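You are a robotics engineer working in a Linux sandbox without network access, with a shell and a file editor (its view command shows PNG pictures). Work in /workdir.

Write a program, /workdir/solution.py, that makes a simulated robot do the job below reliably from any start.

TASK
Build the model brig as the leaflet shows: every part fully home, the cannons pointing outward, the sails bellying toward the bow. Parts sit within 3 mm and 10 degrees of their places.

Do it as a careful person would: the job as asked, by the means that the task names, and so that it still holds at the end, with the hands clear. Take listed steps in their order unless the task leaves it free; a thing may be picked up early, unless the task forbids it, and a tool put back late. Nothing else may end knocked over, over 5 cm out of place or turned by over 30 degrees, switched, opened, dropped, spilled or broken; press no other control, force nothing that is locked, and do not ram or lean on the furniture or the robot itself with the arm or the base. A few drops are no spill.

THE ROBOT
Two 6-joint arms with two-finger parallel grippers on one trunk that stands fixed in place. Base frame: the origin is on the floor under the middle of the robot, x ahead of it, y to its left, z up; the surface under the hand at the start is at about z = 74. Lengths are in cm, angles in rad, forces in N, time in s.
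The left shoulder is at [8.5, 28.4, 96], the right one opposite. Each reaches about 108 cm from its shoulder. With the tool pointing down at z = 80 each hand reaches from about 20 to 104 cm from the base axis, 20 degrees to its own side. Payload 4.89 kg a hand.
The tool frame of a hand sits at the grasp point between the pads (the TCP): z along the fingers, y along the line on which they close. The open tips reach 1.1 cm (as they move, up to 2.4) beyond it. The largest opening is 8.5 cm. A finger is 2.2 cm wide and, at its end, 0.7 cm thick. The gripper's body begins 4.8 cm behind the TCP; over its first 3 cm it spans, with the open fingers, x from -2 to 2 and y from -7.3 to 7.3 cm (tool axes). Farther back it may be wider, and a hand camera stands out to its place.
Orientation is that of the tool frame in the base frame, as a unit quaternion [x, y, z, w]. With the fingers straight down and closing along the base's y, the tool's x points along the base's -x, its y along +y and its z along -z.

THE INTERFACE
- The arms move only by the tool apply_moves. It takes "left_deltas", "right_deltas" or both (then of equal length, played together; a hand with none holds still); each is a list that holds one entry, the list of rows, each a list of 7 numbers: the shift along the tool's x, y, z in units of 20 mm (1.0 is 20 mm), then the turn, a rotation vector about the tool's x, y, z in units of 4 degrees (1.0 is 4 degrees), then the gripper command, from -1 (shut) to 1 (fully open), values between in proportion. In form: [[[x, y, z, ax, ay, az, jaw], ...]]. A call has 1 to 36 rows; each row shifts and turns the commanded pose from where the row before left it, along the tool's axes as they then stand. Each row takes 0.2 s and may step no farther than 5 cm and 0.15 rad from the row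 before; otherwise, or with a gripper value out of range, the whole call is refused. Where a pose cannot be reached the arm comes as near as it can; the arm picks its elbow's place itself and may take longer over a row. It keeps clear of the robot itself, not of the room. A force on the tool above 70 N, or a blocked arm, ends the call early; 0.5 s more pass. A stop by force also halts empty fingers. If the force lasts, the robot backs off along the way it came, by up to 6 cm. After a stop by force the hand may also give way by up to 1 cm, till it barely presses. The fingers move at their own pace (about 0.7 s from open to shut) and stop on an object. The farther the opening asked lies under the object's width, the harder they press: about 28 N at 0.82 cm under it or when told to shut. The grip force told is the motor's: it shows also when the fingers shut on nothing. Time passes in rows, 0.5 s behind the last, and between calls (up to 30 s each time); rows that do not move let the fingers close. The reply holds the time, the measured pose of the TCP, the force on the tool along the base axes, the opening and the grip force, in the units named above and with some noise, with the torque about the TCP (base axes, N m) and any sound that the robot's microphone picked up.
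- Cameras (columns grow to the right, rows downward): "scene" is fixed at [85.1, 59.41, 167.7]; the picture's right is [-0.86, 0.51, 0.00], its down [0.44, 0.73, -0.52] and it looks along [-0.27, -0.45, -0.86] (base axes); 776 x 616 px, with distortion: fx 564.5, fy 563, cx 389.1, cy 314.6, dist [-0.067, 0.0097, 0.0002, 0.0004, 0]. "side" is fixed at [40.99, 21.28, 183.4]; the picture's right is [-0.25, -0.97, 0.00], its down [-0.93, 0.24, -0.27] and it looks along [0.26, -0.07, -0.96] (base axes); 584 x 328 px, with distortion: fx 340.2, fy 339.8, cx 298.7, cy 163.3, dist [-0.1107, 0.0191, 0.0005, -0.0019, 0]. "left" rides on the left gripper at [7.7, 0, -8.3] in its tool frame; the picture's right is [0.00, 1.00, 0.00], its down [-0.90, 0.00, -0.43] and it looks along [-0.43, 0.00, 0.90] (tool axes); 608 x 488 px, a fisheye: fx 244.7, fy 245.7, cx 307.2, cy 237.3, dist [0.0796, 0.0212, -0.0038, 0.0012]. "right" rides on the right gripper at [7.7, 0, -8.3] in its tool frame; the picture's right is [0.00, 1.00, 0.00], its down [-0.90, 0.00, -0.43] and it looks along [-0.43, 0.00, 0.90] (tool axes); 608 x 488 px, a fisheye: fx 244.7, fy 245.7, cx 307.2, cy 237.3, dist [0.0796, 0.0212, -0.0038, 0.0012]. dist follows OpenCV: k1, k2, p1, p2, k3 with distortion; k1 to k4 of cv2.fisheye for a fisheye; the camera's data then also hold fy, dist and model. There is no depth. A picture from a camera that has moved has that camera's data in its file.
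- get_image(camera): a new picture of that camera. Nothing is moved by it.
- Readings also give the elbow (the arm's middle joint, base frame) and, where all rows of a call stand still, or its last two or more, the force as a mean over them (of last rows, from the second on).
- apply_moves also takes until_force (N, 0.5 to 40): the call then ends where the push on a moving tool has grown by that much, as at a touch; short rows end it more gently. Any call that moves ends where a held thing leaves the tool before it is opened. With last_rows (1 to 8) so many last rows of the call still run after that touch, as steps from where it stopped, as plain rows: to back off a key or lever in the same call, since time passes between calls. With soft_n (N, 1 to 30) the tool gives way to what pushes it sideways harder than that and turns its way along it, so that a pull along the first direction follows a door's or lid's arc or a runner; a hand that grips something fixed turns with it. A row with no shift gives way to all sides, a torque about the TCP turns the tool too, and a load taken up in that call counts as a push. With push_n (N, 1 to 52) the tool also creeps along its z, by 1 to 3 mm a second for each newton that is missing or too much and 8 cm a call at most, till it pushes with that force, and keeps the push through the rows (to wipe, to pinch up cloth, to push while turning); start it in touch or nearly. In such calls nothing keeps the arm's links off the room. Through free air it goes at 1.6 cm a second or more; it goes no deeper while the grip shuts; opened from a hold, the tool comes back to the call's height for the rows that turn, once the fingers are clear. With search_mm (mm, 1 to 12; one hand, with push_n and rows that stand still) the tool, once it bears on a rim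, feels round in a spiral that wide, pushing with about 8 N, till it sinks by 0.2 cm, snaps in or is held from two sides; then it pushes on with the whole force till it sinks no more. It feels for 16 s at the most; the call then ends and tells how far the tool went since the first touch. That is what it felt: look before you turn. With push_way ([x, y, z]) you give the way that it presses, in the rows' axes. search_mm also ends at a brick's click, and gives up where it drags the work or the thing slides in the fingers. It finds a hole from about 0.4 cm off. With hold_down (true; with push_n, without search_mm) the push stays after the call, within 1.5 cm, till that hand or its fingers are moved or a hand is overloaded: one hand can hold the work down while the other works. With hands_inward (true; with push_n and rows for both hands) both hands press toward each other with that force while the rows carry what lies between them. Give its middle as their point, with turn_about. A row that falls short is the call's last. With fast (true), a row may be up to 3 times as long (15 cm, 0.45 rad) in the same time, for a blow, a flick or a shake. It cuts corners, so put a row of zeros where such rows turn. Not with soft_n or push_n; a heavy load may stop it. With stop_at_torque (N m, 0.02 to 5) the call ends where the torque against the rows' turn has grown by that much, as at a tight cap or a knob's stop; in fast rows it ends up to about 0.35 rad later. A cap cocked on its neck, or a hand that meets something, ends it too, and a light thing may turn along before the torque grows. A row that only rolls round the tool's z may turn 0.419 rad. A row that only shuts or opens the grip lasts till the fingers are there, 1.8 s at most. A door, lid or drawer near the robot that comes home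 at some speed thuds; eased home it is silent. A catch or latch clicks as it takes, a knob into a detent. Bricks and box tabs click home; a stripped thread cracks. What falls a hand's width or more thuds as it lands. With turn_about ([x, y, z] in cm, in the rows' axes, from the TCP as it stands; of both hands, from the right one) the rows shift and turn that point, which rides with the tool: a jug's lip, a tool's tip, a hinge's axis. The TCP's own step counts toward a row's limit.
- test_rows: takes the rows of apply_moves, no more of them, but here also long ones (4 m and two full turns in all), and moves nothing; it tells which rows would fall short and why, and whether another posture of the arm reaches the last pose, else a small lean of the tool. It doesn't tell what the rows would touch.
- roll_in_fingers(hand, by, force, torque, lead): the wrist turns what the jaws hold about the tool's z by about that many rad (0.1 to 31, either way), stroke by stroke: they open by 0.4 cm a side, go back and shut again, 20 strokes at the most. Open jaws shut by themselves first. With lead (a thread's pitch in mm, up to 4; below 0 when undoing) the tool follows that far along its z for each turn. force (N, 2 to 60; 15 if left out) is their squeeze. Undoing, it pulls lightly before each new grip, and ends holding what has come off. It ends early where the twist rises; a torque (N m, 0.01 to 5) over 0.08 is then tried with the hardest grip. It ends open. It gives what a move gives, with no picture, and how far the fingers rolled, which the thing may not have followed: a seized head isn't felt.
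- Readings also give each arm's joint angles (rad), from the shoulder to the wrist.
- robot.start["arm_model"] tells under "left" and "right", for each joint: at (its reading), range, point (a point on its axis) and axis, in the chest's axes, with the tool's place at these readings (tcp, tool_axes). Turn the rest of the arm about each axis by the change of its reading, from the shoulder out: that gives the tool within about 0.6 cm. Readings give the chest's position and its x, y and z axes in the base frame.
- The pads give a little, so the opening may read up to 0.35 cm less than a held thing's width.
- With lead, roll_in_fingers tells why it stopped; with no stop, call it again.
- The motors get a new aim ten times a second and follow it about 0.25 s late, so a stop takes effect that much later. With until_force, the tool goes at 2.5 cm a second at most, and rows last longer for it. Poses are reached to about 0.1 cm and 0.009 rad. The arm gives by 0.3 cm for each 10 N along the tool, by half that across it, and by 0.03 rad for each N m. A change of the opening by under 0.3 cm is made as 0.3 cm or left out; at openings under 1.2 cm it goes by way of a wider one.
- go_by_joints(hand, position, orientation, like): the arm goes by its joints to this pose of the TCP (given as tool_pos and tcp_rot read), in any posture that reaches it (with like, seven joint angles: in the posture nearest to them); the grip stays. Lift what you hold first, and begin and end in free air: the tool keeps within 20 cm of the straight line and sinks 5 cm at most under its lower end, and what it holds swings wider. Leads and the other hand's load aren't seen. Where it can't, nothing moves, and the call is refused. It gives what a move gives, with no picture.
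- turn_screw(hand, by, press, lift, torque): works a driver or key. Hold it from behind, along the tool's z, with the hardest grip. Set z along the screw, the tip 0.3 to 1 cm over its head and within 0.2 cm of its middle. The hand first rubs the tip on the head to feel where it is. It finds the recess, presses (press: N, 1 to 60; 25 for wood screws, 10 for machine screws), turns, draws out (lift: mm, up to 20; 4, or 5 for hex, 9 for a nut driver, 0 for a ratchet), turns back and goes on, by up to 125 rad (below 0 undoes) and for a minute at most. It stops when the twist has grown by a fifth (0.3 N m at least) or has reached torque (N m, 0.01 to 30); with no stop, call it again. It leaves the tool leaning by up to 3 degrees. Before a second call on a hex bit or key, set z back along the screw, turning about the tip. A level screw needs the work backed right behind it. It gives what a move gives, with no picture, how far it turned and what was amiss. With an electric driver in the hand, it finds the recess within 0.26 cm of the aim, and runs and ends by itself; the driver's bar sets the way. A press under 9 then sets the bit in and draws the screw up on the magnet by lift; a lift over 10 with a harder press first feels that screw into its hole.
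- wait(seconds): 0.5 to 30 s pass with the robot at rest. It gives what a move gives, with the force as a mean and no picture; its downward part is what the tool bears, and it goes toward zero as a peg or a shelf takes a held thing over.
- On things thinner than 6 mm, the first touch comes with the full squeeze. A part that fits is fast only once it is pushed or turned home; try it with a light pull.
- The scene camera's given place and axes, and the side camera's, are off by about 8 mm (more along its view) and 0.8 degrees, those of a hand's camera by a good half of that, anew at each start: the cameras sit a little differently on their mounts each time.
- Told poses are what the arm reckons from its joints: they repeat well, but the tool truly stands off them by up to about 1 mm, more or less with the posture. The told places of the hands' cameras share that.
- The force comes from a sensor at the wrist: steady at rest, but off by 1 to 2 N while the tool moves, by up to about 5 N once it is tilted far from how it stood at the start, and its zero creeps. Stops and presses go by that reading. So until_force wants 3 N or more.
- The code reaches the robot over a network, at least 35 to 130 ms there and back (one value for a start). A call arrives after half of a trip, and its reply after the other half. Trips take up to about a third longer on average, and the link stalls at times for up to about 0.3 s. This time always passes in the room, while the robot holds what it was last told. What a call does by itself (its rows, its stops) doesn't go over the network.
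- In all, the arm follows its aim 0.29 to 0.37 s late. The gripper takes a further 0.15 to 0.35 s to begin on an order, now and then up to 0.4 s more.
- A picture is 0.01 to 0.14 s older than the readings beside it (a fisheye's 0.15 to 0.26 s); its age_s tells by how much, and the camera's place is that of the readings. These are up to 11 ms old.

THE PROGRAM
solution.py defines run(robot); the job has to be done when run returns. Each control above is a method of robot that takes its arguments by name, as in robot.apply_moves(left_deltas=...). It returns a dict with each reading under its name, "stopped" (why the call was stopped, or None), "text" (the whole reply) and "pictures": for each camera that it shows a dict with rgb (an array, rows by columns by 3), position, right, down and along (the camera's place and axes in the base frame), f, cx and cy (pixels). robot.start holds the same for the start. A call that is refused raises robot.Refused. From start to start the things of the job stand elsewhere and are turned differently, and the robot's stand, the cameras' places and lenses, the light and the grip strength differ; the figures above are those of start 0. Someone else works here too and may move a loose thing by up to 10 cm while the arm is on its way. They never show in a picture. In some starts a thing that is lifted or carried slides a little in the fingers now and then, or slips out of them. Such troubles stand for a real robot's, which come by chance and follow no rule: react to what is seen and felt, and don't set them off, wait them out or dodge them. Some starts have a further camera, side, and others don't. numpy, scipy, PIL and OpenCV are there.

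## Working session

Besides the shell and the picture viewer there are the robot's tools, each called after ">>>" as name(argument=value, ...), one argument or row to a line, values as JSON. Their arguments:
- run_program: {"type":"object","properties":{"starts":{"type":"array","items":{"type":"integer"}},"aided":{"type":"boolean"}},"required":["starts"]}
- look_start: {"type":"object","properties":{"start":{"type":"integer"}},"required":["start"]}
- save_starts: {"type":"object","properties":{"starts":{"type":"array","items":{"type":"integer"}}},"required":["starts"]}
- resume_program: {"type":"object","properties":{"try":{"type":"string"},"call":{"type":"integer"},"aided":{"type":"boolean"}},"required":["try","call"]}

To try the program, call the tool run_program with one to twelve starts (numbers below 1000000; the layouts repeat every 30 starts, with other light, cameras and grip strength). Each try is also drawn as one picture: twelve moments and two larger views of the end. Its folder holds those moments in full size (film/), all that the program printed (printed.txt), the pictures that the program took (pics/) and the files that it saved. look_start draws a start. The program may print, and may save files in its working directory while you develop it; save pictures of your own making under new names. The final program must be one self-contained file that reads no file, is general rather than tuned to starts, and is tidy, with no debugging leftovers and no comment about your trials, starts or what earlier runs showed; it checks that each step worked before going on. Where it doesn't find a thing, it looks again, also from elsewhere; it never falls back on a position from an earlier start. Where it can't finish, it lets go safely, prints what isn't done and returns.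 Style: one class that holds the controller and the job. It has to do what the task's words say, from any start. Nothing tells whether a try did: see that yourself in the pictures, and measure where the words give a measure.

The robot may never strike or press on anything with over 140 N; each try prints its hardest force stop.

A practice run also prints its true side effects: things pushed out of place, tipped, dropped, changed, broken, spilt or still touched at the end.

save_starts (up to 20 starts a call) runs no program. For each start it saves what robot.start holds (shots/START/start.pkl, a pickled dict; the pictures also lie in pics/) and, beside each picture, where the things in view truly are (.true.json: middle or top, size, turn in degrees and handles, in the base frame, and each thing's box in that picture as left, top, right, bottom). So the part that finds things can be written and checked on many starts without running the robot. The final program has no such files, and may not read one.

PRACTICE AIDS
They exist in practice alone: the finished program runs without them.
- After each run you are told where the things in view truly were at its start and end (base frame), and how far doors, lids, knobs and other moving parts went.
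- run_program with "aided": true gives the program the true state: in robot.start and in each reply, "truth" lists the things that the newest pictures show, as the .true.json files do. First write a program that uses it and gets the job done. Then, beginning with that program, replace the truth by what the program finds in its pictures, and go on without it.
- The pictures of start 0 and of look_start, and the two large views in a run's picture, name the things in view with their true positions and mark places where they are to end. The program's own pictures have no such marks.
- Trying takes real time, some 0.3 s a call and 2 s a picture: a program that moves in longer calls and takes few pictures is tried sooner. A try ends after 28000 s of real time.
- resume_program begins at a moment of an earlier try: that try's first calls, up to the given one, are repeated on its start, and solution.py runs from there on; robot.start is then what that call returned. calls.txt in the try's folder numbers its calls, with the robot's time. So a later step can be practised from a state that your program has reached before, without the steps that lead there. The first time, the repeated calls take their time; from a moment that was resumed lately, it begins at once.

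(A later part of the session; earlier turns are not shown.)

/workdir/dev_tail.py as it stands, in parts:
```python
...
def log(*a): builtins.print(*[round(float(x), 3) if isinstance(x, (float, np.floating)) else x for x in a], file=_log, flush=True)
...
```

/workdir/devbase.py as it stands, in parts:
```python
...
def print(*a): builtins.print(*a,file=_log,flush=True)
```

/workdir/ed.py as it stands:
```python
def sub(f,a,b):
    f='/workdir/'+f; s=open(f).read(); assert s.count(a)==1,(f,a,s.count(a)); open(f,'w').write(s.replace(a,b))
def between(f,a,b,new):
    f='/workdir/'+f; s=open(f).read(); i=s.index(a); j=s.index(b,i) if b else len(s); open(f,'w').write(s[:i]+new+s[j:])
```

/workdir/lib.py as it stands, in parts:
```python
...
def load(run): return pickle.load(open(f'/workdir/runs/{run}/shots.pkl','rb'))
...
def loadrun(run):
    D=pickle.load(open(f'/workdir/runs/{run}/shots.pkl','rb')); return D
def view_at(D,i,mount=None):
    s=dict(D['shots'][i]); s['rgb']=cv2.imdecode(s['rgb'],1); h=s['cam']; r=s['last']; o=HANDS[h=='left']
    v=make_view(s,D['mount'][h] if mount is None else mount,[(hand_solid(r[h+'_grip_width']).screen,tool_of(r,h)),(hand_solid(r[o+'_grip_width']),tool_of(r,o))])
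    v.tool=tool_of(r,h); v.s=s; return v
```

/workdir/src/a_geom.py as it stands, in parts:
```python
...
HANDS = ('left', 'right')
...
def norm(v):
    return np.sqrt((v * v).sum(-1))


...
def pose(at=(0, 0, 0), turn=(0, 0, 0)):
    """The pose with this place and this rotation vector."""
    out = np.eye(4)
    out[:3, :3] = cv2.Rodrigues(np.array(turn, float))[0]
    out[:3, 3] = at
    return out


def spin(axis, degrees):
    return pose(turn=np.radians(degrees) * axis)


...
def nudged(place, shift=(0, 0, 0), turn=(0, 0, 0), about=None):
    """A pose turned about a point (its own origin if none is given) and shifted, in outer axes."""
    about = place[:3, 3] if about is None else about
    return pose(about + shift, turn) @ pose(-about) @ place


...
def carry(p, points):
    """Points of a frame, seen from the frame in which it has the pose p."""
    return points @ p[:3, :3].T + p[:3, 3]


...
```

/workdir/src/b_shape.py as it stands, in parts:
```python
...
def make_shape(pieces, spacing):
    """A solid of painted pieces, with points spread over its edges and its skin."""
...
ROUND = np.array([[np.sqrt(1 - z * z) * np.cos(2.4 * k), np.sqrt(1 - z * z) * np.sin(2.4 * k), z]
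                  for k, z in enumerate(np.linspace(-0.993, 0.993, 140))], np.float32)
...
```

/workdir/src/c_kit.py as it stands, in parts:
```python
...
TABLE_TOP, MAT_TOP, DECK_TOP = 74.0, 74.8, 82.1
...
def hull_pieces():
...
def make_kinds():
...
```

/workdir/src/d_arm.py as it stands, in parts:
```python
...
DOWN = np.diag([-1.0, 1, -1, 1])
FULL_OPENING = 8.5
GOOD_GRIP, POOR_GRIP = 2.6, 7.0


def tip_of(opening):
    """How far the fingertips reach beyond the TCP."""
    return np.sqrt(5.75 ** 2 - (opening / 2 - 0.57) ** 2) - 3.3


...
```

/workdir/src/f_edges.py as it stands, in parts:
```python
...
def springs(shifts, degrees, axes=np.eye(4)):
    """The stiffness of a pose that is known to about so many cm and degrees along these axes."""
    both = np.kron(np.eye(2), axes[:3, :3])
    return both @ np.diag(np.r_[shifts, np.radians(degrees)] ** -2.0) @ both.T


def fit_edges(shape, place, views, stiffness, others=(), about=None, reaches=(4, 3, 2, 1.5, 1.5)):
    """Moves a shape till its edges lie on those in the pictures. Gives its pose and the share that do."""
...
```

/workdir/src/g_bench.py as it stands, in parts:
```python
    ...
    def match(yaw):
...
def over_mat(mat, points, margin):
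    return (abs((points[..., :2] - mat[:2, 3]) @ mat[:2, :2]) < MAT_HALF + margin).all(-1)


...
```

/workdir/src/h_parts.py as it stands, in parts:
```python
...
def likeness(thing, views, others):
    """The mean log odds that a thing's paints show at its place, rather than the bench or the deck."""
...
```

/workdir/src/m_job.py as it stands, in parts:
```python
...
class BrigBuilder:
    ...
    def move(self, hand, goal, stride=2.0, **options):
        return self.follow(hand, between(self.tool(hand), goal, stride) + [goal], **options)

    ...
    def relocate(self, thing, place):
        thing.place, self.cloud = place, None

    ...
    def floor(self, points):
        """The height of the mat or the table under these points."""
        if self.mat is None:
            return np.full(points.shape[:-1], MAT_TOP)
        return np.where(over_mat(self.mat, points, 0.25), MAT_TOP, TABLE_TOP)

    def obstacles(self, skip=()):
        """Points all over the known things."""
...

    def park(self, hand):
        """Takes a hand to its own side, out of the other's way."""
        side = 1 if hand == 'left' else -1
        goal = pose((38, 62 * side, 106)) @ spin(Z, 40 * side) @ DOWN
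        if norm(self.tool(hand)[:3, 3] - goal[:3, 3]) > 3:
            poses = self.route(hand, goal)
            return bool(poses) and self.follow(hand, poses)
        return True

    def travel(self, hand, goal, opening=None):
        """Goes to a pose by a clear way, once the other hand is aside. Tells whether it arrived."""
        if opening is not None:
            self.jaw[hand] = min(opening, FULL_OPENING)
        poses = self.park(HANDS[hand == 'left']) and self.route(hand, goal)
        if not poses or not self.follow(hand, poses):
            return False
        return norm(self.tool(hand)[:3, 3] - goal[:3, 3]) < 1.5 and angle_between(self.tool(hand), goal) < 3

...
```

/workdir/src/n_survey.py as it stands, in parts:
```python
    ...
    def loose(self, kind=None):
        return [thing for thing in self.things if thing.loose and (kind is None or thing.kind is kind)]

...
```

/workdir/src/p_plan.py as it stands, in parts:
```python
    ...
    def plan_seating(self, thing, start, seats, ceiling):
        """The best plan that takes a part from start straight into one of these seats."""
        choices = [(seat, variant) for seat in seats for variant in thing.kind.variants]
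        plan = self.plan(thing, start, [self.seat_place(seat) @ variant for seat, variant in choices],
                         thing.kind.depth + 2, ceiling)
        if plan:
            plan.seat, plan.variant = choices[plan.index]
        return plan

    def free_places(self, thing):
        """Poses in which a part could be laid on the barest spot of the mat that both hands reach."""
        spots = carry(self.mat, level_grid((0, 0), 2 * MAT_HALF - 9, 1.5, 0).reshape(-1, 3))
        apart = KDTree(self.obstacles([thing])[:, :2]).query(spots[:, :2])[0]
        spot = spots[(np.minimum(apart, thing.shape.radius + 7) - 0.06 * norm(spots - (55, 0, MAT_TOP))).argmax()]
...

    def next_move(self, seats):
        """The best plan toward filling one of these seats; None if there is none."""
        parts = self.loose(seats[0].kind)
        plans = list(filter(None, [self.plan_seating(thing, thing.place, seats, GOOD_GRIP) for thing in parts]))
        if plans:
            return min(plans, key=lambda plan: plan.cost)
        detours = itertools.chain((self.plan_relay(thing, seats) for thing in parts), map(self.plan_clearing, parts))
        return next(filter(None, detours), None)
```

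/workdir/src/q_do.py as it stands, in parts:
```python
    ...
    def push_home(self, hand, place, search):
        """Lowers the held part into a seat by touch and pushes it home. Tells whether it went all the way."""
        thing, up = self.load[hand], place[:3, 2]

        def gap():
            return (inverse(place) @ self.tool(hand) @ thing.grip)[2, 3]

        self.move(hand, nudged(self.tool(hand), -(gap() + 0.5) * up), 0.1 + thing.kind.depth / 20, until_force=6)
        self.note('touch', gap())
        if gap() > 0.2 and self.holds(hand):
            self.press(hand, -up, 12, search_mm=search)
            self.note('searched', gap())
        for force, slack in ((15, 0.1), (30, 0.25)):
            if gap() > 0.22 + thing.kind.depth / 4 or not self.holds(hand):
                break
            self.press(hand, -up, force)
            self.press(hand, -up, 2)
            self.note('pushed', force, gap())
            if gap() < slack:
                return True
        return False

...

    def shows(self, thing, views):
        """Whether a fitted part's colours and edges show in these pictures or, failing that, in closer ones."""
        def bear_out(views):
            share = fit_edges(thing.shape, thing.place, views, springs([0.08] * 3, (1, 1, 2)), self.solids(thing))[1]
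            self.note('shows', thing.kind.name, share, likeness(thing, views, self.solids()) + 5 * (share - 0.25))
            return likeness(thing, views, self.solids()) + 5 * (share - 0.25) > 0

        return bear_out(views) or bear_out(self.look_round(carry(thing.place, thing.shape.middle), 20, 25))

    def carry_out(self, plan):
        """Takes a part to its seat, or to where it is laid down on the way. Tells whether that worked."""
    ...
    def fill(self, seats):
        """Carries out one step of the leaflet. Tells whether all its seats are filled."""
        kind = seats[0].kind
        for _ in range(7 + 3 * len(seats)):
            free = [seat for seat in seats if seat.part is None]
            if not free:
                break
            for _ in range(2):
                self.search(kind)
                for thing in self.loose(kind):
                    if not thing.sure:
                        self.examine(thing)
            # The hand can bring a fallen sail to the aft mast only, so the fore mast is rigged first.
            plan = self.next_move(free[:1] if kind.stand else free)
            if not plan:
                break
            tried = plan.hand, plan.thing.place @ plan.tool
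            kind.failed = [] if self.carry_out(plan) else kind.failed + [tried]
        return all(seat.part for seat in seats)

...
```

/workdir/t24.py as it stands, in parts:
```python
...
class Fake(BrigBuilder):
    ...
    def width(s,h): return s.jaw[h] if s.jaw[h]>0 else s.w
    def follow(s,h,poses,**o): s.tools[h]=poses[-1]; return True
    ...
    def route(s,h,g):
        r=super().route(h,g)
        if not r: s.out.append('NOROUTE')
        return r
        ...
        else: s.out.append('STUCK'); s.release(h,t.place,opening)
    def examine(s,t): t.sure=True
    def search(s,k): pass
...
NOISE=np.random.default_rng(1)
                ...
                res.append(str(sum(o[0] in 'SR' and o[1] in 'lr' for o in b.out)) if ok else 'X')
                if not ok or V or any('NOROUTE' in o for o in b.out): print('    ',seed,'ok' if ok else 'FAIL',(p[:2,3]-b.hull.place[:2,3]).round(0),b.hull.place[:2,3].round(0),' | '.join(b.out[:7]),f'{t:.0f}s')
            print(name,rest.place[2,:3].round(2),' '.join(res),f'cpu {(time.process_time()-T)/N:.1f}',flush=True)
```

```bash
cd /workdir && cat > t32.py <<'EOF'
import glob,re,collections
G=collections.defaultdict(list); S=collections.defaultdict(list)
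for f in sorted(glob.glob('runs/01[2-9]_*/log.txt')+glob.glob('runs/0[2-9]*/log.txt')):
    kind=None; last=None; hand=None
    for l in open(f):
        m=re.match(r'===== (.*?) (SEAT|RELAY).*(left|right)',l)
        if m: kind=m[1]; hand=m[3][0]; last=None
        m=re.match(r'pushed \S+ (\S+)',l)
        if m:
            try: last=float(m[1])
            except: pass
        m=re.match(r'shows (.*) (\S+) (\S+)$',l)
        if m:
            if last is not None: G[kind].append((round(last,2),hand,f.split('/')[1][1:3]+'_'+f.split('start')[1][:2])); last=None
for k,v in G.items():
    v=sorted(v); print(k,len(v),v[:2],v[len(v)//2],v[-5:])
EOF
python3 t32.py; grep -n -A14 "===== topmast" runs/019_start77/log.txt | cut -c1-160 | head -60
```

```text
cannon 58 [(-0.17, 'l', '14_47'), (-0.16, 'l', '14_47')] (-0.01, 'l', '17_33') [(0.02, 'l', '19_76'), (0.03, 'l', '14_46'), (0.06, 'l', '14_50'), (0.06, 'l', '18_31'), (0.09, 'l', '19_76')]
boat 16 [(-0.72, 'l', '17_33'), (-0.58, 'r', '18_32')] (-0.07, 'l', '19_74') [(-0.04, 'l', '14_46'), (-0.02, 'l', '19_80'), (-0.0, 'l', '19_77'), (0.01, 'l', '19_67'), (0.01, 'l', '19_72')]
deck house 16 [(-0.23, 'l', '14_47'), (-0.13, 'l', '18_31')] (-0.07, 'l', '19_72') [(-0.05, 'l', '19_67'), (-0.04, 'l', '14_37'), (-0.04, 'l', '14_50'), (-0.03, 'l', '14_33'), (-0.03, 'l', '14_46')]
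helm 14 [(-0.56, 'l', '14_47'), (-0.07, 'l', '19_80')] (-0.0, 'l', '14_44') [(0.01, 'l', '14_50'), (0.01, 'l', '19_72'), (0.01, 'l', '19_76'), (0.02, 'l', '19_74'), (0.04, 'l', '14_46')]
mast 30 [(-0.42, 'r', '17_46'), (-0.29, 'r', '17_46')] (-0.1, 'r', '19_74') [(-0.05, 'r', '17_33'), (-0.04, 'r', '14_46'), (-0.01, 'r', '19_76'), (0.06, 'l', '19_80'), (0.15, 'r', '14_37')]
wide sail 30 [(-1.1, 'l', '17_46'), (-0.35, 'l', '14_47')] (-0.07, 'l', '14_37') [(-0.04, 'l', '14_50'), (-0.04, 'l', '19_77'), (-0.03, 'l', '19_76'), (-0.02, 'l', '14_33'), (0.07, 'l', '19_74')]
topmast 30 [(-0.4, 'r', '17_46'), (-0.35, 'r', '17_46')] (-0.11, 'r', '19_76') [(-0.08, 'r', '19_76'), (-0.05, 'r', '19_72'), (-0.01, 'l', '14_50'), (0.18, 'l', '19_74'), (0.2, 'r', '19_77')]
narrow sail 28 [(-0.71, 'l', '17_33'), (-0.71, 'l', '17_46')] (-0.15, 'l', '14_37') [(-0.08, 'l', '19_74'), (-0.04, 'l', '17_33'), (0.06, 'l', '14_33'), (0.07, 'l', '19_77'), (0.57, 'l', '14_33')]
pennant 26 [(-0.65, 'r', '17_33'), (-0.61, 'r', '14_47')] (-0.1, 'l', '14_50') [(-0.05, 'r', '19_67'), (-0.04, 'r', '19_76'), (-0.03, 'r', '19_67'), (0.02, 'l', '19_80'), (0.08, 'r', '19_80')]
424:===== topmast SEAT [ 49.28 -17.42  74.76] [-0.1  0.1  2.2] left cost 0.112 w 0.6 2.2 1.5 tool [0.   0.   9.09] [127.3 127.3   0. ] cpu 30.621
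425-  [289] t=521 l 20  [ 49.21 -17.45  89.94] F [-0.7, -0.2, 0.1] w 2.19 
426-  [290] picture 74 left
427-approach 0.632 [-0.01 -0.01  0.  ] [ 0.  -0.   0.7]
428-  [291] t=523 l 3  [ 49.34 -17.4   86.28] F [-0.2, -0.5, 0.3] w 2.19 
429-  [292] t=525 l 6 {'until_force': 8} [ 49.31 -17.39  83.91] F [-0.1, -0.5, -0.2] w 2.19 
430-  [293] t=526 l 1  [ 49.31 -17.4   83.92] F [-0.3, -0.4, -0.1] w 0.59 
431-  [294] t=528 l 5  [ 49.32 -17.42  85.87] F [-1.0, -0.1, -0.3] w 0.59 
432-  [295] t=534 l 25  [ 69.9   23.31 103.2 ] F [0.1, -0.3, 0.0] w 0.59 
433-  [296] picture 75 left
434-load 0.622 0.622
435-refit_load 0 shift [ 0.05 -0.02  0.01] turn [0.06 0.05 0.34]
436-support 0.594 [ 0.03 -0.05]
437-  [297] t=536 l 4  [ 69.95  23.22 101.77] F [-0.4, -0.1, 0.1] w 0.59 
438-  [298] t=538 l 6  [ 70.06  23.26 101.82] F [-0.3, 0.2, 0.5] w 0.59 
--
449:===== topmast SEAT [ 54.96 -27.92  74.78] [-0.   0.1 11.9] right cost 0.234 w 0.6 2.2 1.5 tool [0.   0.   9.09] [  0. 180.   0.] cpu 31.342
450-  [306] t=554 l 18  [ 37.99  62.06 106.04] F [0.0, -0.2, -0.2] w 1.48 
451-  [307] t=557 r 12  [ 54.97 -27.89  89.84] F [1.5, -0.8, 0.1] w 2.16 
452-  [308] picture 77 right
453-approach 0.607 [-0.03 -0.12  0.  ] [-0.   0.  -0.8]
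454-  [309] t=558 r 3  [ 54.98 -28.03  86.4 ] F [1.0, 0.0, 0.4] w 2.16 
455-  [310] t=560 r 7 {'until_force': 8} [ 55.01 -28.06  83.88] F [0.4, 0.1, 0.9] w 2.16 
456-  [311] t=562 r 1  [ 55.01 -28.06  83.88] F [0.4, 0.0, 0.7] w 0.59 
457-  [312] t=564 r 5  [ 54.99 -28.03  85.88] F [1.1, 0.2, -0.4] w 0.59 
458-  [313] t=569 r 22  [ 70.02   6.44 102.93] F [1.2, -0.1, -0.1] w 0.59 
459-  [314] picture 78 right
460-load 0.621 0.621
461-refit_load 0 shift [ 0.13 -0.06  0.01] turn [ 0.17 -0.11  0.02]
462-support 0.691 [-0.01 -0.07]
463-  [315] t=571 r 4  [ 70.1    6.52 101.74] F [0.9, 0.6, 0.5] w 0.59 
```

```bash
cd /workdir && ls runs/019_start77; sed -n 439,448p runs/019_start77/log.txt | cut -c1-130; sed -n 463,480p runs/019_start77/log.txt | cut -c1-130; tail -5 runs/019_start77/printed.txt | cut -c1-1500
```

```text
calls.txt
film
film.png
log.txt
pics
printed.txt
shots.pkl
solution.py
  [299] t=540 l 6  [ 69.99  23.35 101.78] F [-0.2, -0.1, 0.3] w 0.59 
  [300] t=543 l 15 {'until_force': 6} [70.02 23.33 99.92] F [-0.8, -0.2, 1.0] w 0.59 stopped in row 15 (left hand): the force on t
touch -0.071
  [301] t=544 l 2 {'push_n': 15} [70.05 23.31 99.87] F [-1.4, -0.1, 17.4] w 0.59 
  [302] t=546 l 2 {'push_n': 2} [70.07 23.31 99.9 ] F [-0.8, -0.1, 4.3] w 0.59 
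pushed 15 -0.092
  [303] t=547 l 1  [70.06 23.31 99.91] F [-0.3, 0.0, -0.2] w 1.48 
  [304] t=549 l 6  [ 70.    23.3  105.72] F [-0.2, -0.2, -0.5] w 1.48 
  [305] picture 76 left
shows topmast 0.593 4.688
  [315] t=571 r 4  [ 70.1    6.52 101.74] F [0.9, 0.6, 0.5] w 0.59 
  [316] t=572 r 5  [ 70.16   6.43 101.7 ] F [1.0, 0.1, 0.3] w 0.59 
  [317] t=574 r 5  [ 70.14   6.53 101.76] F [0.3, 0.4, 0.6] w 0.59 
  [318] t=578 r 15 {'until_force': 6} [ 70.13   6.54 100.19] F [0.4, -0.6, 1.4] w 0.59 stopped in row 13 (right hand): the force o
touch 0.249
  [319] t=595 r 2 {'push_n': 12, 'search_mm': 3} [ 70.12   6.25 100.14] F [1.0, -0.1, 7.0] w 0.59 
searched 0.198
  [320] t=596 r 2 {'push_n': 15} [ 70.15   6.29 100.12] F [0.1, 0.0, 15.0] w 0.59 
  [321] t=597 r 2 {'push_n': 2} [ 70.12   6.29 100.15] F [0.7, 0.0, 4.7] w 0.59 
pushed 15 0.209
  [322] t=598 r 2 {'push_n': 30} [ 70.16   6.25 100.09] F [-0.2, 0.0, 23.2] w 0.59 
  [323] t=599 r 2 {'push_n': 2} [ 70.13   6.26 100.14] F [1.0, 0.1, 5.9] w 0.59 
pushed 30 0.198
  [324] t=601 r 1  [ 70.14   6.27 100.16] F [0.8, 0.2, 0.5] w 1.48 
  [325] t=603 r 5  [ 70.1    6.23 105.87] F [0.5, -0.3, 0.1] w 1.48 
  [326] picture 79 right
shows topmast 0.573 4.727
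===== narrow sail SEAT [56.97 44.45 79.97] [  0.1   0.4 -89.9] left cost 0.619 w 1.44 3.04 2.34 tool [-0.5   0.    2.68] [  0. 180
The brig is built.
```

```bash
cd /workdir && python3 - <<'EOF'
from ed import *
sub('src/q_do.py',"((15, 0.1), (30, 0.25))","((15, 0.1), (30, 0.17 + thing.kind.depth / 6))")
EOF
cat > t33.py <<'EOF'
from devlib import *
import re,collections
kinds=make_kinds(); hs=make_shape(hull_pieces(),0.5)
def val(t,views,world):
    oth=[(o.shape,o.place) for o in world if o is not t]
    share=fit_edges(t.shape,t.place,views,springs([0.08]*3,(1,1,2)),oth)[1]
    return round(float(likeness(t,views,oth+[(t.shape,t.place)])),1),round(float(share),2)
R=collections.defaultdict(list); E=collections.defaultdict(list); N=collections.defaultdict(list)
for r in sys.argv[1:]:
    D=loadrun(r); L=open(f'runs/{r}/log.txt').read()
    def world(i): return [Record(name=n,shape=hs if n=='hull' else kinds[n].shape,place=p) for n,p,_ in D['shots'][i]['world'] if n]
    head=L.split('INSPECT')[0]
    for m in re.finditer(r'picture (\d+) \w+\nshows (.*) \S+ \S+\n',head):
        i=int(m[1]); W=world(i); t=W[-1]
        if t.name!=m[2]: continue
        v=view_at(D,i); a=val(t,[v],W); R[t.name].append((round(a[0]+5*(a[1]-.25),1),*a,r[-2:]))
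        t.place=nudged(t.place,kinds[t.name].depth*Z); a=val(t,[v],W); N[t.name].append((round(a[0]+5*(a[1]-.25),1),*a,r[-2:]))
    if 'INSPECT' in L:
        ids=[int(x) for x in re.findall(r'picture (\d+)',L.split('INSPECT')[1].split('shows')[0])]; W=world(ids[-1]); V=[view_at(D,i) for i in ids]
        for t in W:
            if t.name!='hull': a=val(t,V,W); E[t.name].append((round(a[0]+5*(a[1]-.25),1),*a,r[-2:]))
for k in kinds:
    print(k); print('  after',sorted(R[k])[:4]); print('  raised',sorted(N[k])[len(N[k])//2],sorted(N[k])[-2:]); print('  end',sorted(E[k])[:4])
EOF
python3 t33.py $(ls runs | grep "^01[489]_")
```

```text
cannon
  after [(2.9, 1.9, 0.45, '33'), (3.1, 1.7, 0.53, '76'), (3.6, 2.4, 0.49, '50'), (3.6, 2.5, 0.47, '50')]
  raised (4.1, 3.1, 0.45, '74') [(4.9, 3.0, 0.63, '46'), (4.9, 3.2, 0.59, '46')]
  end [(1.6, 1.1, 0.35, '76'), (1.9, 0.6, 0.51, '50'), (2.0, 0.9, 0.47, '50'), (2.2, 1.4, 0.42, '67')]
boat
  after [(3.6, 0.8, 0.81, '74'), (3.6, 0.9, 0.79, '47'), (3.6, 1.1, 0.76, '80'), (3.6, 1.4, 0.7, '37')]
  raised (3.5, 0.6, 0.84, '46') [(4.0, 1.2, 0.8, '67'), (4.2, 1.4, 0.81, '77')]
  end [(1.1, -0.2, 0.5, '50'), (1.6, 0.3, 0.5, '67'), (1.7, 0.3, 0.53, '76'), (1.9, 0.4, 0.54, '80')]
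deck house
  after [(3.4, 2.0, 0.52, '76'), (5.1, 3.7, 0.53, '37'), (5.2, 3.6, 0.58, '72'), (5.3, 3.8, 0.56, '33')]
  raised (4.3, 3.0, 0.52, '72') [(5.0, 3.1, 0.62, '74'), (5.1, 3.1, 0.64, '32')]
  end [(4.6, 3.2, 0.53, '67'), (4.7, 3.3, 0.53, '76'), (4.8, 3.3, 0.55, '80'), (5.0, 3.3, 0.59, '50')]
helm
  after [(2.1, 0.9, 0.49, '33'), (2.1, 0.9, 0.5, '74'), (2.2, 0.7, 0.54, '67'), (2.2, 1.1, 0.48, '37')]
  raised (2.1, 0.6, 0.54, '74') [(2.3, 0.6, 0.59, '50'), (2.5, 0.7, 0.6, '44')]
  end [(0.9, 0.3, 0.37, '44'), (1.2, 0.3, 0.43, '50'), (1.2, 0.7, 0.36, '67'), (1.3, 0.8, 0.35, '76')]
mast
  after [(1.2, -0.2, 0.52, '74'), (1.2, 0.2, 0.46, '76'), (1.3, -0.2, 0.54, '74'), (1.3, 0.1, 0.49, '46')]
  raised (-0.5, -0.6, 0.26, '76') [(0.5, 0.1, 0.33, '77'), (0.8, 0.5, 0.3, '33')]
  end [(0.2, -0.7, 0.43, '50'), (0.6, -0.8, 0.52, '80'), (0.7, -0.5, 0.49, '67'), (0.8, -0.6, 0.52, '67')]
wide sail
  after [(0.1, -0.4, 0.35, '76'), (0.5, -0.3, 0.42, '76'), (0.9, -0.5, 0.52, '44'), (0.9, -0.3, 0.5, '67')]
  raised (-1.1, -0.8, 0.19, '72') [(-0.8, -0.4, 0.18, '76'), (-0.6, -0.2, 0.18, '67')]
  end [(0.9, -0.5, 0.53, '50'), (1.3, -0.3, 0.57, '80'), (1.4, -0.2, 0.56, '80'), (1.4, 0.3, 0.48, '67')]
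topmast
  after [(3.0, 1.9, 0.47, '46'), (3.1, 1.8, 0.51, '46'), (3.1, 1.8, 0.51, '50'), (3.2, 2.0, 0.5, '76')]
  raised (1.2, 1.0, 0.29, '47') [(2.1, 1.9, 0.29, '77'), (2.2, 1.8, 0.33, '37')]
  end [(3.1, 1.8, 0.51, '50'), (3.2, 1.7, 0.56, '67'), (3.3, 1.6, 0.59, '76'), (3.5, 2.0, 0.54, '50')]
narrow sail
  after [(-1.4, -0.8, 0.14, '33'), (-1.1, -0.7, 0.18, '33'), (0.3, -0.7, 0.45, '76'), (0.4, -0.5, 0.43, '80')]
  raised (-1.5, -0.8, 0.11, '77') [(-0.9, -0.4, 0.15, '33'), (-0.8, -0.0, 0.09, '76')]
  end [(1.6, -0.5, 0.67, '80'), (1.6, -0.1, 0.6, '50'), (1.7, -0.3, 0.65, '50'), (1.8, 0.1, 0.58, '67')]
pennant
  after [(1.1, 0.1, 0.44, '44'), (1.1, 0.1, 0.45, '80'), (1.1, 0.2, 0.44, '77'), (1.2, 0.4, 0.4, '67')]
  raised (0.9, 0.7, 0.29, '72') [(1.5, 0.7, 0.42, '37'), (1.5, 0.9, 0.37, '47')]
  end [(1.9, 1.0, 0.43, '76'), (2.2, 0.8, 0.53, '80'), (2.2, 1.1, 0.48, '50'), (2.2, 1.3, 0.43, '67')]
```

```bash
cd /workdir && python3 sumlog.py 014_start33 | cut -c1-260 | grep -i "narrow\|pennant"; grep -n "shows narrow" -B22 runs/014_start33/log.txt | cut -c1-150 | sed -n 1,60p
```

```text
t640 narrow sail S l c0.7 w1.44: A0.57 L0.36>0.39[-0.01 -0. -0.05] turn [-0. -5.65 0.03] S0.56 t1.67 s0.07 p22:0.06 r0.05 H0.7
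t698 narrow sail S l c1.1 w1.44: A0.52 L0.32[-0.01 -0. 0.] S0.48 t2.96 s2.90 p22:2.85 r2.86 t2.91 s2.88 p33:2.79 r2.79 t2.38 s2.31 p45:2.22 r2.23 L0.12>0.23[-0.15 -0.06 0.51] turn [0.06 -0.34 -0.17] S0.48 t1.79 s1.75 p22:1.69 r1.69 t1.73 s1.74 p33:1.60 r1.61 t
505-  [337] t=656 l 1  [67.03 39.93 82.71] F [-0.3, -0.4, 0.3] w 1.44 
506-  [338] t=658 l 8  [66.99 39.92 86.64] F [-0.1, -0.3, 0.2] w 1.44 
507-  [339] t=663 l 21  [ 79.93  19.02 104.64] F [-0.1, 0.1, 0.1] w 1.44 
508-  [340] picture 81 left
509-load 0.359 0.388
510-refit_load 0 shift [-0.01 -0.   -0.05] turn [-0.   -5.65  0.03]
511-support 0.565 [ 0.03  0.11 -0.  ] [ 0.2  0.8 -0.1]
512-  [341] t=665 l 4  [ 80.    18.48 103.5 ] F [-0.4, 0.3, 0.5] w 1.44 
513-  [342] t=666 l 5  [ 79.91  18.6  103.35] F [0.1, 0.1, 0.4] w 1.44 
514-  [343] t=668 l 5  [ 79.94  18.59 103.43] F [-0.1, 0.0, 0.8] w 1.44 
515-  [344] t=671 l 17 {'until_force': 6} [ 79.97  18.53 101.61] F [-0.4, 0.2, 0.8] w 1.44 stopped in row 11 (left hand): the force on the tool change
516-touch 1.668
517-  [345] t=691 l 2 {'push_n': 12, 'search_mm': 3} [ 79.97  18.25 100.01] F [-0.5, 0.8, 6.8] w 1.44 
518-searched 0.072
519-  [346] t=692 l 2 {'push_n': 22} [ 80.01  18.3  100.  ] F [-1.0, 0.5, 21.0] w 1.44 
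520-  [347] t=693 l 6 {'until_force': 3.5} [ 80.01  18.3  100.  ] F [-0.4, 0.5, 1.3] w 1.44 stopped in row 3 (left hand): the force on the tool change
521-pushed 22 0.06 pulled 0.06 True
522-  [348] t=694 l 2 {'push_n': 22} [80.04 18.23 99.99] F [-1.1, 0.7, 19.1] w 1.44 
523-repushed 0.051
524-  [349] t=696 l 1  [80.05 18.23 99.99] F [-0.1, -0.2, 0.2] w 2.4 
525-  [350] t=698 l 5  [ 79.94  17.74 104.93] F [-0.3, -0.1, -0.3] w 2.4 
526-  [351] picture 82 left
527:shows narrow sail 0.427 0.703
--
639-  [416] t=938 l 9  [ 78.92   1.41 104.01] F [0.1, -0.1, 0.4] w 1.44 
640-  [417] t=939 l 3  [ 79.06   1.92 105.15] F [0.1, -0.4, 0.2] w 1.44 
641-  [418] picture 87 left
642-load 0.236 0.264
643-refit_load 0 shift [0.18 0.01 0.12] turn [-0.04  7.41 -0.02]
644-support 0.545 [ 0.03 -0.   -0.  ] [-0.2 -0.4  0.3]
645-  [419] t=941 l 4  [ 79.08   2.2  104.05] F [0.2, -0.2, 0.4] w 1.44 
646-  [420] t=943 l 5  [ 79.22   2.24 103.99] F [0.4, 0.2, 0.6] w 1.44 
647-  [421] t=944 l 5  [ 79.13   2.27 104.05] F [0.6, 0.3, 0.8] w 1.44 
648-  [422] t=948 l 17 {'until_force': 6} [ 79.35   2.19 101.22] F [0.5, 0.1, 1.8] w 1.44 stopped in row 15 (left hand): the force on the tool changed
649-touch 0.695
650-  [423] t=965 l 2 {'push_n': 12, 'search_mm': 3} [ 79.5    2.24 101.16] F [0.4, 0.4, 6.8] w 1.44 
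651-searched 0.63
652-  [424] t=966 l 2 {'push_n': 22} [ 79.57   2.25 101.1 ] F [0.4, 0.1, 19.2] w 1.44 
653-  [425] t=968 l 6 {'until_force': 3.5} [ 79.55   2.24 101.2 ] F [0.5, 0.3, 1.9] w 1.44 stopped in row 2 (left hand): the force on the tool changed
654-pushed 22 0.568 pulled 0.666 True
655-  [426] t=969 l 2 {'push_n': 22} [ 79.53   2.2  101.1 ] F [0.5, 0.2, 18.2] w 1.44 
656-repushed 0.572
657-  [427] t=971 l 1  [ 79.51   2.19 101.19] F [0.5, 0.3, 0.3] w 2.31 
658-SOUND heard thud
659-  [428] t=973 l 5  [ 79.18   1.97 106.13] F [0.4, 0.3, 0.4] w 2.31 
660-  [429] picture 88 left
661:shows narrow sail 0.183 -0.999
662-  [430] t=975 l 8  [ 80.77  -0.99 110.31] F [0.1, 2.5, -0.6] w 2.31 
663-  [431] picture 89 left
664-  [432] t=978 l 9  [ 81.66   0.59 110.23] F [0.2, 2.0, 0.0] w 2.31 
665-  [433] picture 90 left
666-  [434] t=980 l 9  [ 80.83   2.33 110.25] F [0.1, 0.5, 0.7] w 2.31 
667-  [435] picture 91 left
668:shows narrow sail 0.182 -0.955
```

```bash
cd /workdir && python3 - <<'EOF'
from ed import *
sub('src/q_do.py',"(30, 0.17 + thing.kind.depth / 6)","(30, min(thing.kind.depth / 2, 0.35))")
EOF
for f in runs/01[2-9]_*/log.txt; do grep -H "SOUND\|leaves\|left the\|slipp" $f | cut -c1-200; done; grep -c "" runs/01[2-9]_*/log.txt | wc -l
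```

```text
runs/013_start34/log.txt:  [158] t=276 l 21  [63.84  6.89 91.69] F [-0.1, 0.3, -0.4] w 0.0 stopped in row 11 (left hand): the held thing left the tool; the commanded pose is now the measured one
runs/013_start34/log.txt:SOUND heard thud
runs/014_start33/log.txt:SOUND heard thud
runs/014_start37/log.txt:  [149] t=254 l 17  [55.7   7.22 82.86] F [0.5, -1.2, -0.2] w 1.96 stopped in row 11 (left hand): the held thing left the tool; the commanded pose is now the measured one
runs/018_start32/log.txt:  [66] t=109 r 17  [54.87  6.01 91.02] F [0.4, -0.3, -0.4] w 0.0 stopped in row 5 (right hand): the held thing left the tool; the commanded pose is now the measured one
runs/019_start76/log.txt:  [178] t=318 l 18  [69.15  6.78 91.7 ] F [0.3, -0.6, -0.3] w 0.0 stopped in row 9 (left hand): the held thing left the tool; the commanded pose is now the measured one
runs/019_start76/log.txt:SOUND heard thud
runs/019_start76/log.txt:  [385] t=725 l 25  [ 72.54  30.02 113.44] F [-0.1, -0.1, -0.3] w 0.0 stopped in row 14 (left hand): the held thing left the tool; the commanded pose is now the measured one
runs/019_start76/log.txt:SOUND heard thud
33
```

```bash
cd /workdir && cp -r src old/src5 && python3 - <<'EOF'
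from ed import *
sub('src/m_job.py','''    def park(self, hand):
        """Takes a hand to its own side, out of the other's way."""
        side = 1 if hand == 'left' else -1
        goal = pose((38, 62 * side, 106)) @ spin(Z, 40 * side) @ DOWN
        if norm(self.tool(hand)[:3, 3] - goal[:3, 3]) > 3:
            poses = self.route(hand, goal)
            return bool(poses) and self.follow(hand, poses)
        return True
''','''    def step_out(self, hand):
        """Eases a hand that has no room above it toward the open. Tells whether it did."""
        def room(way):
            return [self.room(hand, nudged(self.tool(hand), far * way), self.width(hand), self.load[hand])
                    for far in (1, 2.5, 5, 10, 15)]

        if min(room(Z)) > 1:
            return False
        way = max(ROUND[ROUND[:, 2] > 0], key=lambda way: sum(room(way)) + 5 * min(room(way)))
        return self.move(hand, nudged(self.tool(hand), 5 * way), 0.5, until_force=8)

    def go(self, hand, goal):
        poses = self.route(hand, goal) or (self.step_out(hand) and self.route(hand, goal))
        return bool(poses) and self.follow(hand, poses)

    def park(self, hand):
        """Takes a hand to its own side, out of the other's way."""
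        side = 1 if hand == 'left' else -1
        goal = pose((38, 62 * side, 106)) @ spin(Z, 40 * side) @ DOWN
        return norm(self.tool(hand)[:3, 3] - goal[:3, 3]) < 3 or self.go(hand, goal)
''')
sub('src/m_job.py','''        poses = self.park(HANDS[hand == 'left']) and self.route(hand, goal)
        if not poses or not self.follow(hand, poses):
''','''        if not self.park(HANDS[hand == 'left']) or not self.go(hand, goal):
''')
sub('src/p_plan.py','''    def next_move(self, seats):''','''    def plan_push(self, thing):
        """A stroke of the shut fingers that pushes a part toward the open: the hand, its first pose and its shift."""
        cloud, centre = carry(thing.place, thing.shape.cloud), carry(thing.place, thing.rest.centre)
        others, level = KDTree(self.obstacles([thing])[:, :2]), self.floor(centre)

        def apart(shift):
            return others.query((cloud + shift)[:, :2], distance_upper_bound=8)[0].min(initial=8)

        ways = [carry(spin(Z, heading), X) for heading in range(0, 360, 15)]
        ways = [way for way in ways if min(apart(1.5 * way), apart(PUSH * way)) >= min(apart(0), 2)
                and self.floor(centre + PUSH * way) <= level and over_mat(self.mat, centre + PUSH * way, (-2, 15))]
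        for way in sorted(ways, key=lambda way: -apart(PUSH * way)):
            line = cloud[abs((cloud - centre) @ np.cross(Z, way)) < 1.4]
            behind = centre + (((line - centre) @ way).min() - 1.6) * way
            for lean, toward, yaw in itertools.product((0, 25, 45), range(0, 360, 45), range(-135, 181, 45)):
                tool = spin(Z, toward) @ spin(Y, lean) @ spin(Z, yaw - toward) @ DOWN
                tool[:3, 3] = *behind[:2], self.floor(behind) + 0.3 + 0.02 * lean
                tool = tool @ pose(-tip_of(0) * Z)
                for hand in HANDS * (lean > 0 or toward == 0):
                    if (all(self.room(hand, tool @ pose(-back * Z), 0) > 0.15 for back in (0, 1.5, 3, 6)) and all(
                            self.room(hand, nudged(tool, far * way), 0, skip=[thing]) > 0.15 for far in (2, 4, PUSH + 1))):
                        return Record(hand=hand, tool=tool, shift=(PUSH + 1) * way)
        return None

    def next_move(self, seats):''')
sub('src/d_arm.py','GOOD_GRIP, POOR_GRIP = 2.6, 7.0\n','GOOD_GRIP, POOR_GRIP = 2.6, 7.0\nPUSH = 5.0\n')
sub('src/q_do.py','''    def shows(self, thing, views):''','''    def push_free(self, thing):
        """Pushes a part that the fingers do not get hold of toward the open. Tells whether it could."""
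        plan = not thing.rest.stand and thing.place[2, 3] < DECK_TOP - 1 and self.plan_push(thing)
        if not plan or not self.travel(plan.hand, plan.tool @ pose(-6 * Z), 0):
            return False
        if self.move(plan.hand, plan.tool, 0.5, until_force=6):
            self.move(plan.hand, nudged(plan.tool, plan.shift), 0.5, until_force=8)
            self.relocate(thing, nudged(thing.place, 0.8 * (self.tool(plan.hand) - plan.tool)[:3, 3]))
        self.move(plan.hand, self.tool(plan.hand) @ pose(-6 * Z))
        thing.sure = False
        return True

    def shows(self, thing, views):''')
sub('src/q_do.py','''            if not plan:
                break
            tried = plan.hand, plan.thing.place @ plan.tool
            kind.failed = [] if self.carry_out(plan) else kind.failed + [tried]
''','''            if plan:
                tried = plan.hand, plan.thing.place @ plan.tool
                kind.failed = [] if self.carry_out(plan) else kind.failed + [tried]
                if len(kind.failed) % 4 == 3 and any(thing is plan.thing for thing in self.loose()):
                    self.push_free(plan.thing)
            elif not any(map(self.push_free, self.loose(kind))):
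                break
''')
sub('t24.py','''    def examine(s,t)''','''    def push_free(s,t):
        a=t.place; T=time.process_time(); ok=super().push_free(t); s.out.append(f'PUSH {ok} {(t.place-a)[:2,3].round()} {time.process_time()-T:.0f}s')
        if ok: s.relocate(t,nudged(t.place,turn=NOISE.normal()*0.3*Z,about=carry(t.place,t.rest.centre)))
        return ok
    def step_out(s,h):
        ok=super().step_out(h); s.out.append(f'STEP {ok}'); return ok
    def examine(s,t)''')
sub('t24.py',"any('NOROUTE' in o for o in b.out)","any('NOROUTE' in o or 'PUSH' in o for o in b.out)")
sub('t24.py',"b.out[:7]","b.out[:9]")
EOF
(FORE=1 timeout 560 python3 t24.py 8 cannon helm boat pennant > h1.txt 2>&1 & FORE=1 timeout 560 python3 t24.py 8 "narrow sail" "wide sail" mast topmast > h2.txt 2>&1; wait); cat h1.txt h2.txt | cut -c1-260
```

```text
Traceback (most recent call last):
  File "/workdir/t24.py", line 79, in <module>
    b,seats,p=scenario(name,ri,seed+100*ri); t=time.process_time(); ok=b.fill(seats); t=time.process_time()-t
                                                                       ~~~~~~^^^^^^^
  File "<string>", line 1725, in fill
  File "/workdir/t24.py", line 30, in push_free
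    a=t.place; T=time.process_time(); ok=super().push_free(t); s.out.append(f'PUSH {ok} {(t.place-a)[:2,3].round()} {time.process_time()-T:.0f}s')
                                         ~~~~~~~~~~~~~~~~~^^^
  File "<string>", line 1666, in push_free
  File "<string>", line 1191, in travel
  File "<string>", line 1178, in go
  File "/workdir/t24.py", line 19, in route
    r=super().route(h,g)
  File "<string>", line 1126, in route
  File "/workdir/t24.py", line 10, in width
    def width(s,h): return s.jaw[h] if s.jaw[h]>0 else s.w
                                                       ^^^
AttributeError: 'Fake' object has no attribute 'w'
Traceback (most recent call last):
  File "/workdir/t24.py", line 79, in <module>
    b,seats,p=scenario(name,ri,seed+100*ri); t=time.process_time(); ok=b.fill(seats); t=time.process_time()-t
                                                                       ~~~~~~^^^^^^^
  File "<string>", line 1725, in fill
  File "/workdir/t24.py", line 30, in push_free
    a=t.place; T=time.process_time(); ok=super().push_free(t); s.out.append(f'PUSH {ok} {(t.place-a)[:2,3].round()} {time.process_time()-T:.0f}s')
                                         ~~~~~~~~~~~~~~~~~^^^
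  File "<string>", line 1666, in push_free
  File "<string>", line 1191, in travel
  File "<string>", line 1178, in go
  File "/workdir/t24.py", line 19, in route
    r=super().route(h,g)
  File "<string>", line 1126, in route
  File "/workdir/t24.py", line 10, in width
    def width(s,h): return s.jaw[h] if s.jaw[h]>0 else s.w
                                                       ^^^
AttributeError: 'Fake' object has no attribute 'w'
```

```bash
cd /workdir && python3 - <<'EOF'
from ed import *
sub('t24.py',"s.jaw[h] if s.jaw[h]>0 else s.w","s.jaw[h] if s.jaw[h]>0 else getattr(s,'w',0)")
sub('t24.py',"a=t.place; T=time","s.w=0; a=t.place; T=time")
EOF
(FORE=1 timeout 570 python3 t24.py 8 cannon helm boat pennant > h1.txt 2>&1 & FORE=1 timeout 570 python3 t24.py 8 "narrow sail" "wide sail" mast topmast > h2.txt 2>&1; wait); cat h1.txt h2.txt | cut -c1-260
```

```text
     3 ok [-11.  23.] [65.  7.] PUSH True [-3. -3.] 3s | Rr c5.1 w4.1 t45/45 ->1.0 | Sl c0.6 w1.6 t0/0 30s
     5 ok [-9.  8.] [65. 17.] PUSH True [-5.  0.] 0s | Rl c4.8 w4.1 t46/45 ->1.0 | Sl c0.7 w1.6 t0/0 12s
cannon [-1.  0.  0.] 3 2 3 2 2 2 3 3 cpu 17.9
     4 ok [-12.   2.] [65. 17.] Rl c0.1 w2.2 t0/0 ->1.0 | PUSH True [-5. -1.] 0s | Rl c4.8 w4.1 t60/30 ->1.0 | Sr c0.8 w1.6 t0/0 22s
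cannon [1. 0. 0.] 3 2 3 3 3 3 3 3 cpu 13.2
     2 ok [-10.   0.] [65. -3.] Rl c0.1 w2.2 t0/0 ->1.0 | PUSH True [-5. -1.] 1s | Rr c4.6 w4.1 t8/45 ->0.0 | Rr c4.9 w4.1 t61/30 ->1.0 | Sl c0.6 w1.6 t0/0 70s
     3 ok [-7.  8.] [80.  2.] Rl c0.1 w1.8 t0/0 ->1.0 | PUSH True [-2.  4.] 7s | Rr c4.7 w4.1 t9/45 ->0.0 | Rr c5.2 w4.1 t46/45 ->1.0 | Sr c0.7 w1.6 t0/0 64s
     7 ok [-8.  4.] [80. 12.] Rl c2.8 w5.9 t0/0 ->1.0 | PUSH True [-4.  2.] 4s | Rl c4.6 w4.1 t6/45 ->0.0 | Rl c4.8 w4.1 t44/45 ->1.0 | Sl c0.8 w1.6 t0/0 24s
cannon [-0.8   0.   -0.59] 3 3 4 4 3 3 3 4 cpu 32.9
     0 FAIL [-11.  13.] [60.  2.] PUSH True [-5.  0.] 0s | PUSH True [-3. -3.] 0s | PUSH True [1. 5.] 3s | PUSH True [-1. -5.] 0s | PUSH True [1. 5.] 3s | PUSH True [-1. -5.] 0s | PUSH True [1. 5.] 3s | PUSH True [-1. -5.] 0s | PUSH True [1. 5.] 3s 65s
     1 FAIL [-13.  20.] [70. 12.] PUSH True [-3. -3.] 0s | PUSH True [-3. -3.] 0s | PUSH True [ 0. -5.] 0s | PUSH True [1. 5.] 0s | PUSH True [-1. -5.] 0s | PUSH True [1. 5.] 0s | PUSH True [-1. -5.] 0s | PUSH True [1. 5.] 1s | PUSH True [-1. -5.] 0s 29s
     2 FAIL [-13.  19.] [60.  2.] PUSH True [-4. -2.] 0s | PUSH True [-2. -4.] 0s | PUSH True [0. 5.] 0s | PUSH True [ 0. -5.] 0s | PUSH True [0. 5.] 0s | PUSH True [ 0. -5.] 0s | PUSH True [0. 5.] 0s | PUSH True [ 0. -5.] 0s | PUSH True [2. 4.] 0s 39s
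     3 FAIL [-8. 19.] [65.  7.] PUSH True [-5. -1.] 1s | PUSH True [-4. -2.] 0s | PUSH True [-2. -4.] 0s | PUSH True [0. 5.] 0s | PUSH True [ 0. -5.] 0s | PUSH True [ 0. -5.] 0s | PUSH True [0. 5.] 0s | PUSH True [0. 5.] 0s | PUSH True [ 0. -5.] 0s 36s
     4 FAIL [-11.  18.] [65. 17.] PUSH True [-4. -2.] 0s | PUSH True [-4. -2.] 0s | PUSH True [ 0. -5.] 0s | PUSH True [0. 5.] 0s | PUSH True [0. 5.] 0s | PUSH True [ 0. -5.] 0s | PUSH True [0. 5.] 0s | PUSH True [ 0. -5.] 0s | PUSH True [0. 5.] 0s 36s
     5 FAIL [-14.  14.] [65. 17.] PUSH True [-5.  0.] 0s | PUSH True [ 0. -5.] 0s | PUSH True [0. 5.] 0s | PUSH True [ 0. -5.] 0s | PUSH True [0. 5.] 0s | PUSH True [ 0. -5.] 0s | PUSH True [0. 5.] 0s | PUSH True [ 0. -5.] 0s | PUSH True [0. 5.] 0s 28s
     6 FAIL [-10.  17.] [75.  7.] PUSH True [-5. -1.] 0s | PUSH True [-4. -2.] 0s | PUSH True [ 0. -5.] 0s | PUSH True [1. 5.] 0s | PUSH True [-1. -5.] 0s | PUSH True [1. 5.] 0s | PUSH True [-1. -5.] 0s | PUSH True [1. 5.] 0s | PUSH True [-1. -5.] 0s 30s
     7 FAIL [-6. 26.] [75. -3.] PUSH True [-4. -2.] 0s | PUSH True [-3. -3.] 0s | PUSH True [-4. -2.] 0s | PUSH True [-1. -5.] 0s | PUSH True [0. 5.] 0s | PUSH True [ 0. -5.] 0s | PUSH True [1. 5.] 0s | PUSH True [-1. -5.] 0s | PUSH True [1. 5.] 0s 33s
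narrow sail [-0.87 -0.02 -0.5 ] X X X X X X X X cpu 37.2
     1 ok [-12.   7.] [80.  2.] PUSH True [-5. -1.] 1s | Rl c1.3 w1.44 t11/12 ->0.5 | Sr c2.6 w1.44 t17/45 5s
     2 ok [-15.  16.] [75.  7.] PUSH True [-4. -2.] 0s | Rr c1.5 w1.44 t16/12 ->0.5 | Sr c2.3 w1.44 t11/45 4s
     3 ok [-12.   9.] [80.  7.] PUSH True [-2.  4.] 0s | PUSH True [-5.  1.] 0s | Sr c2.6 w1.44 t11/45 6s
     4 ok [-12.  10.] [65. 17.] PUSH True [-3.  3.] 0s | Rl c2.9 w1.44 t12/12 ->0.5 | Sr c2.4 w1.44 t11/45 5s
     5 ok [-13.  14.] [70. 12.] PUSH True [-5.  0.] 0s | Sr c2.4 w1.44 t11/45 3s
narrow sail [0.84 0.   0.54] 2 2 2 1 2 1 2 2 cpu 3.3
```

```bash
cd /workdir && (timeout 1500 python3 t24.py 8 helm boat pennant "deck house" > h1.txt 2>&1 & timeout 1500 python3 t24.py 8 "narrow sail" "wide sail" mast topmast > h2.txt 2>&1; wait); cat h1.txt h2.txt | cut -c1-230
```

```text
Still running in the background as job /tmp/bash_jobs.1000/02371bd9df32 (pid 7033).
```

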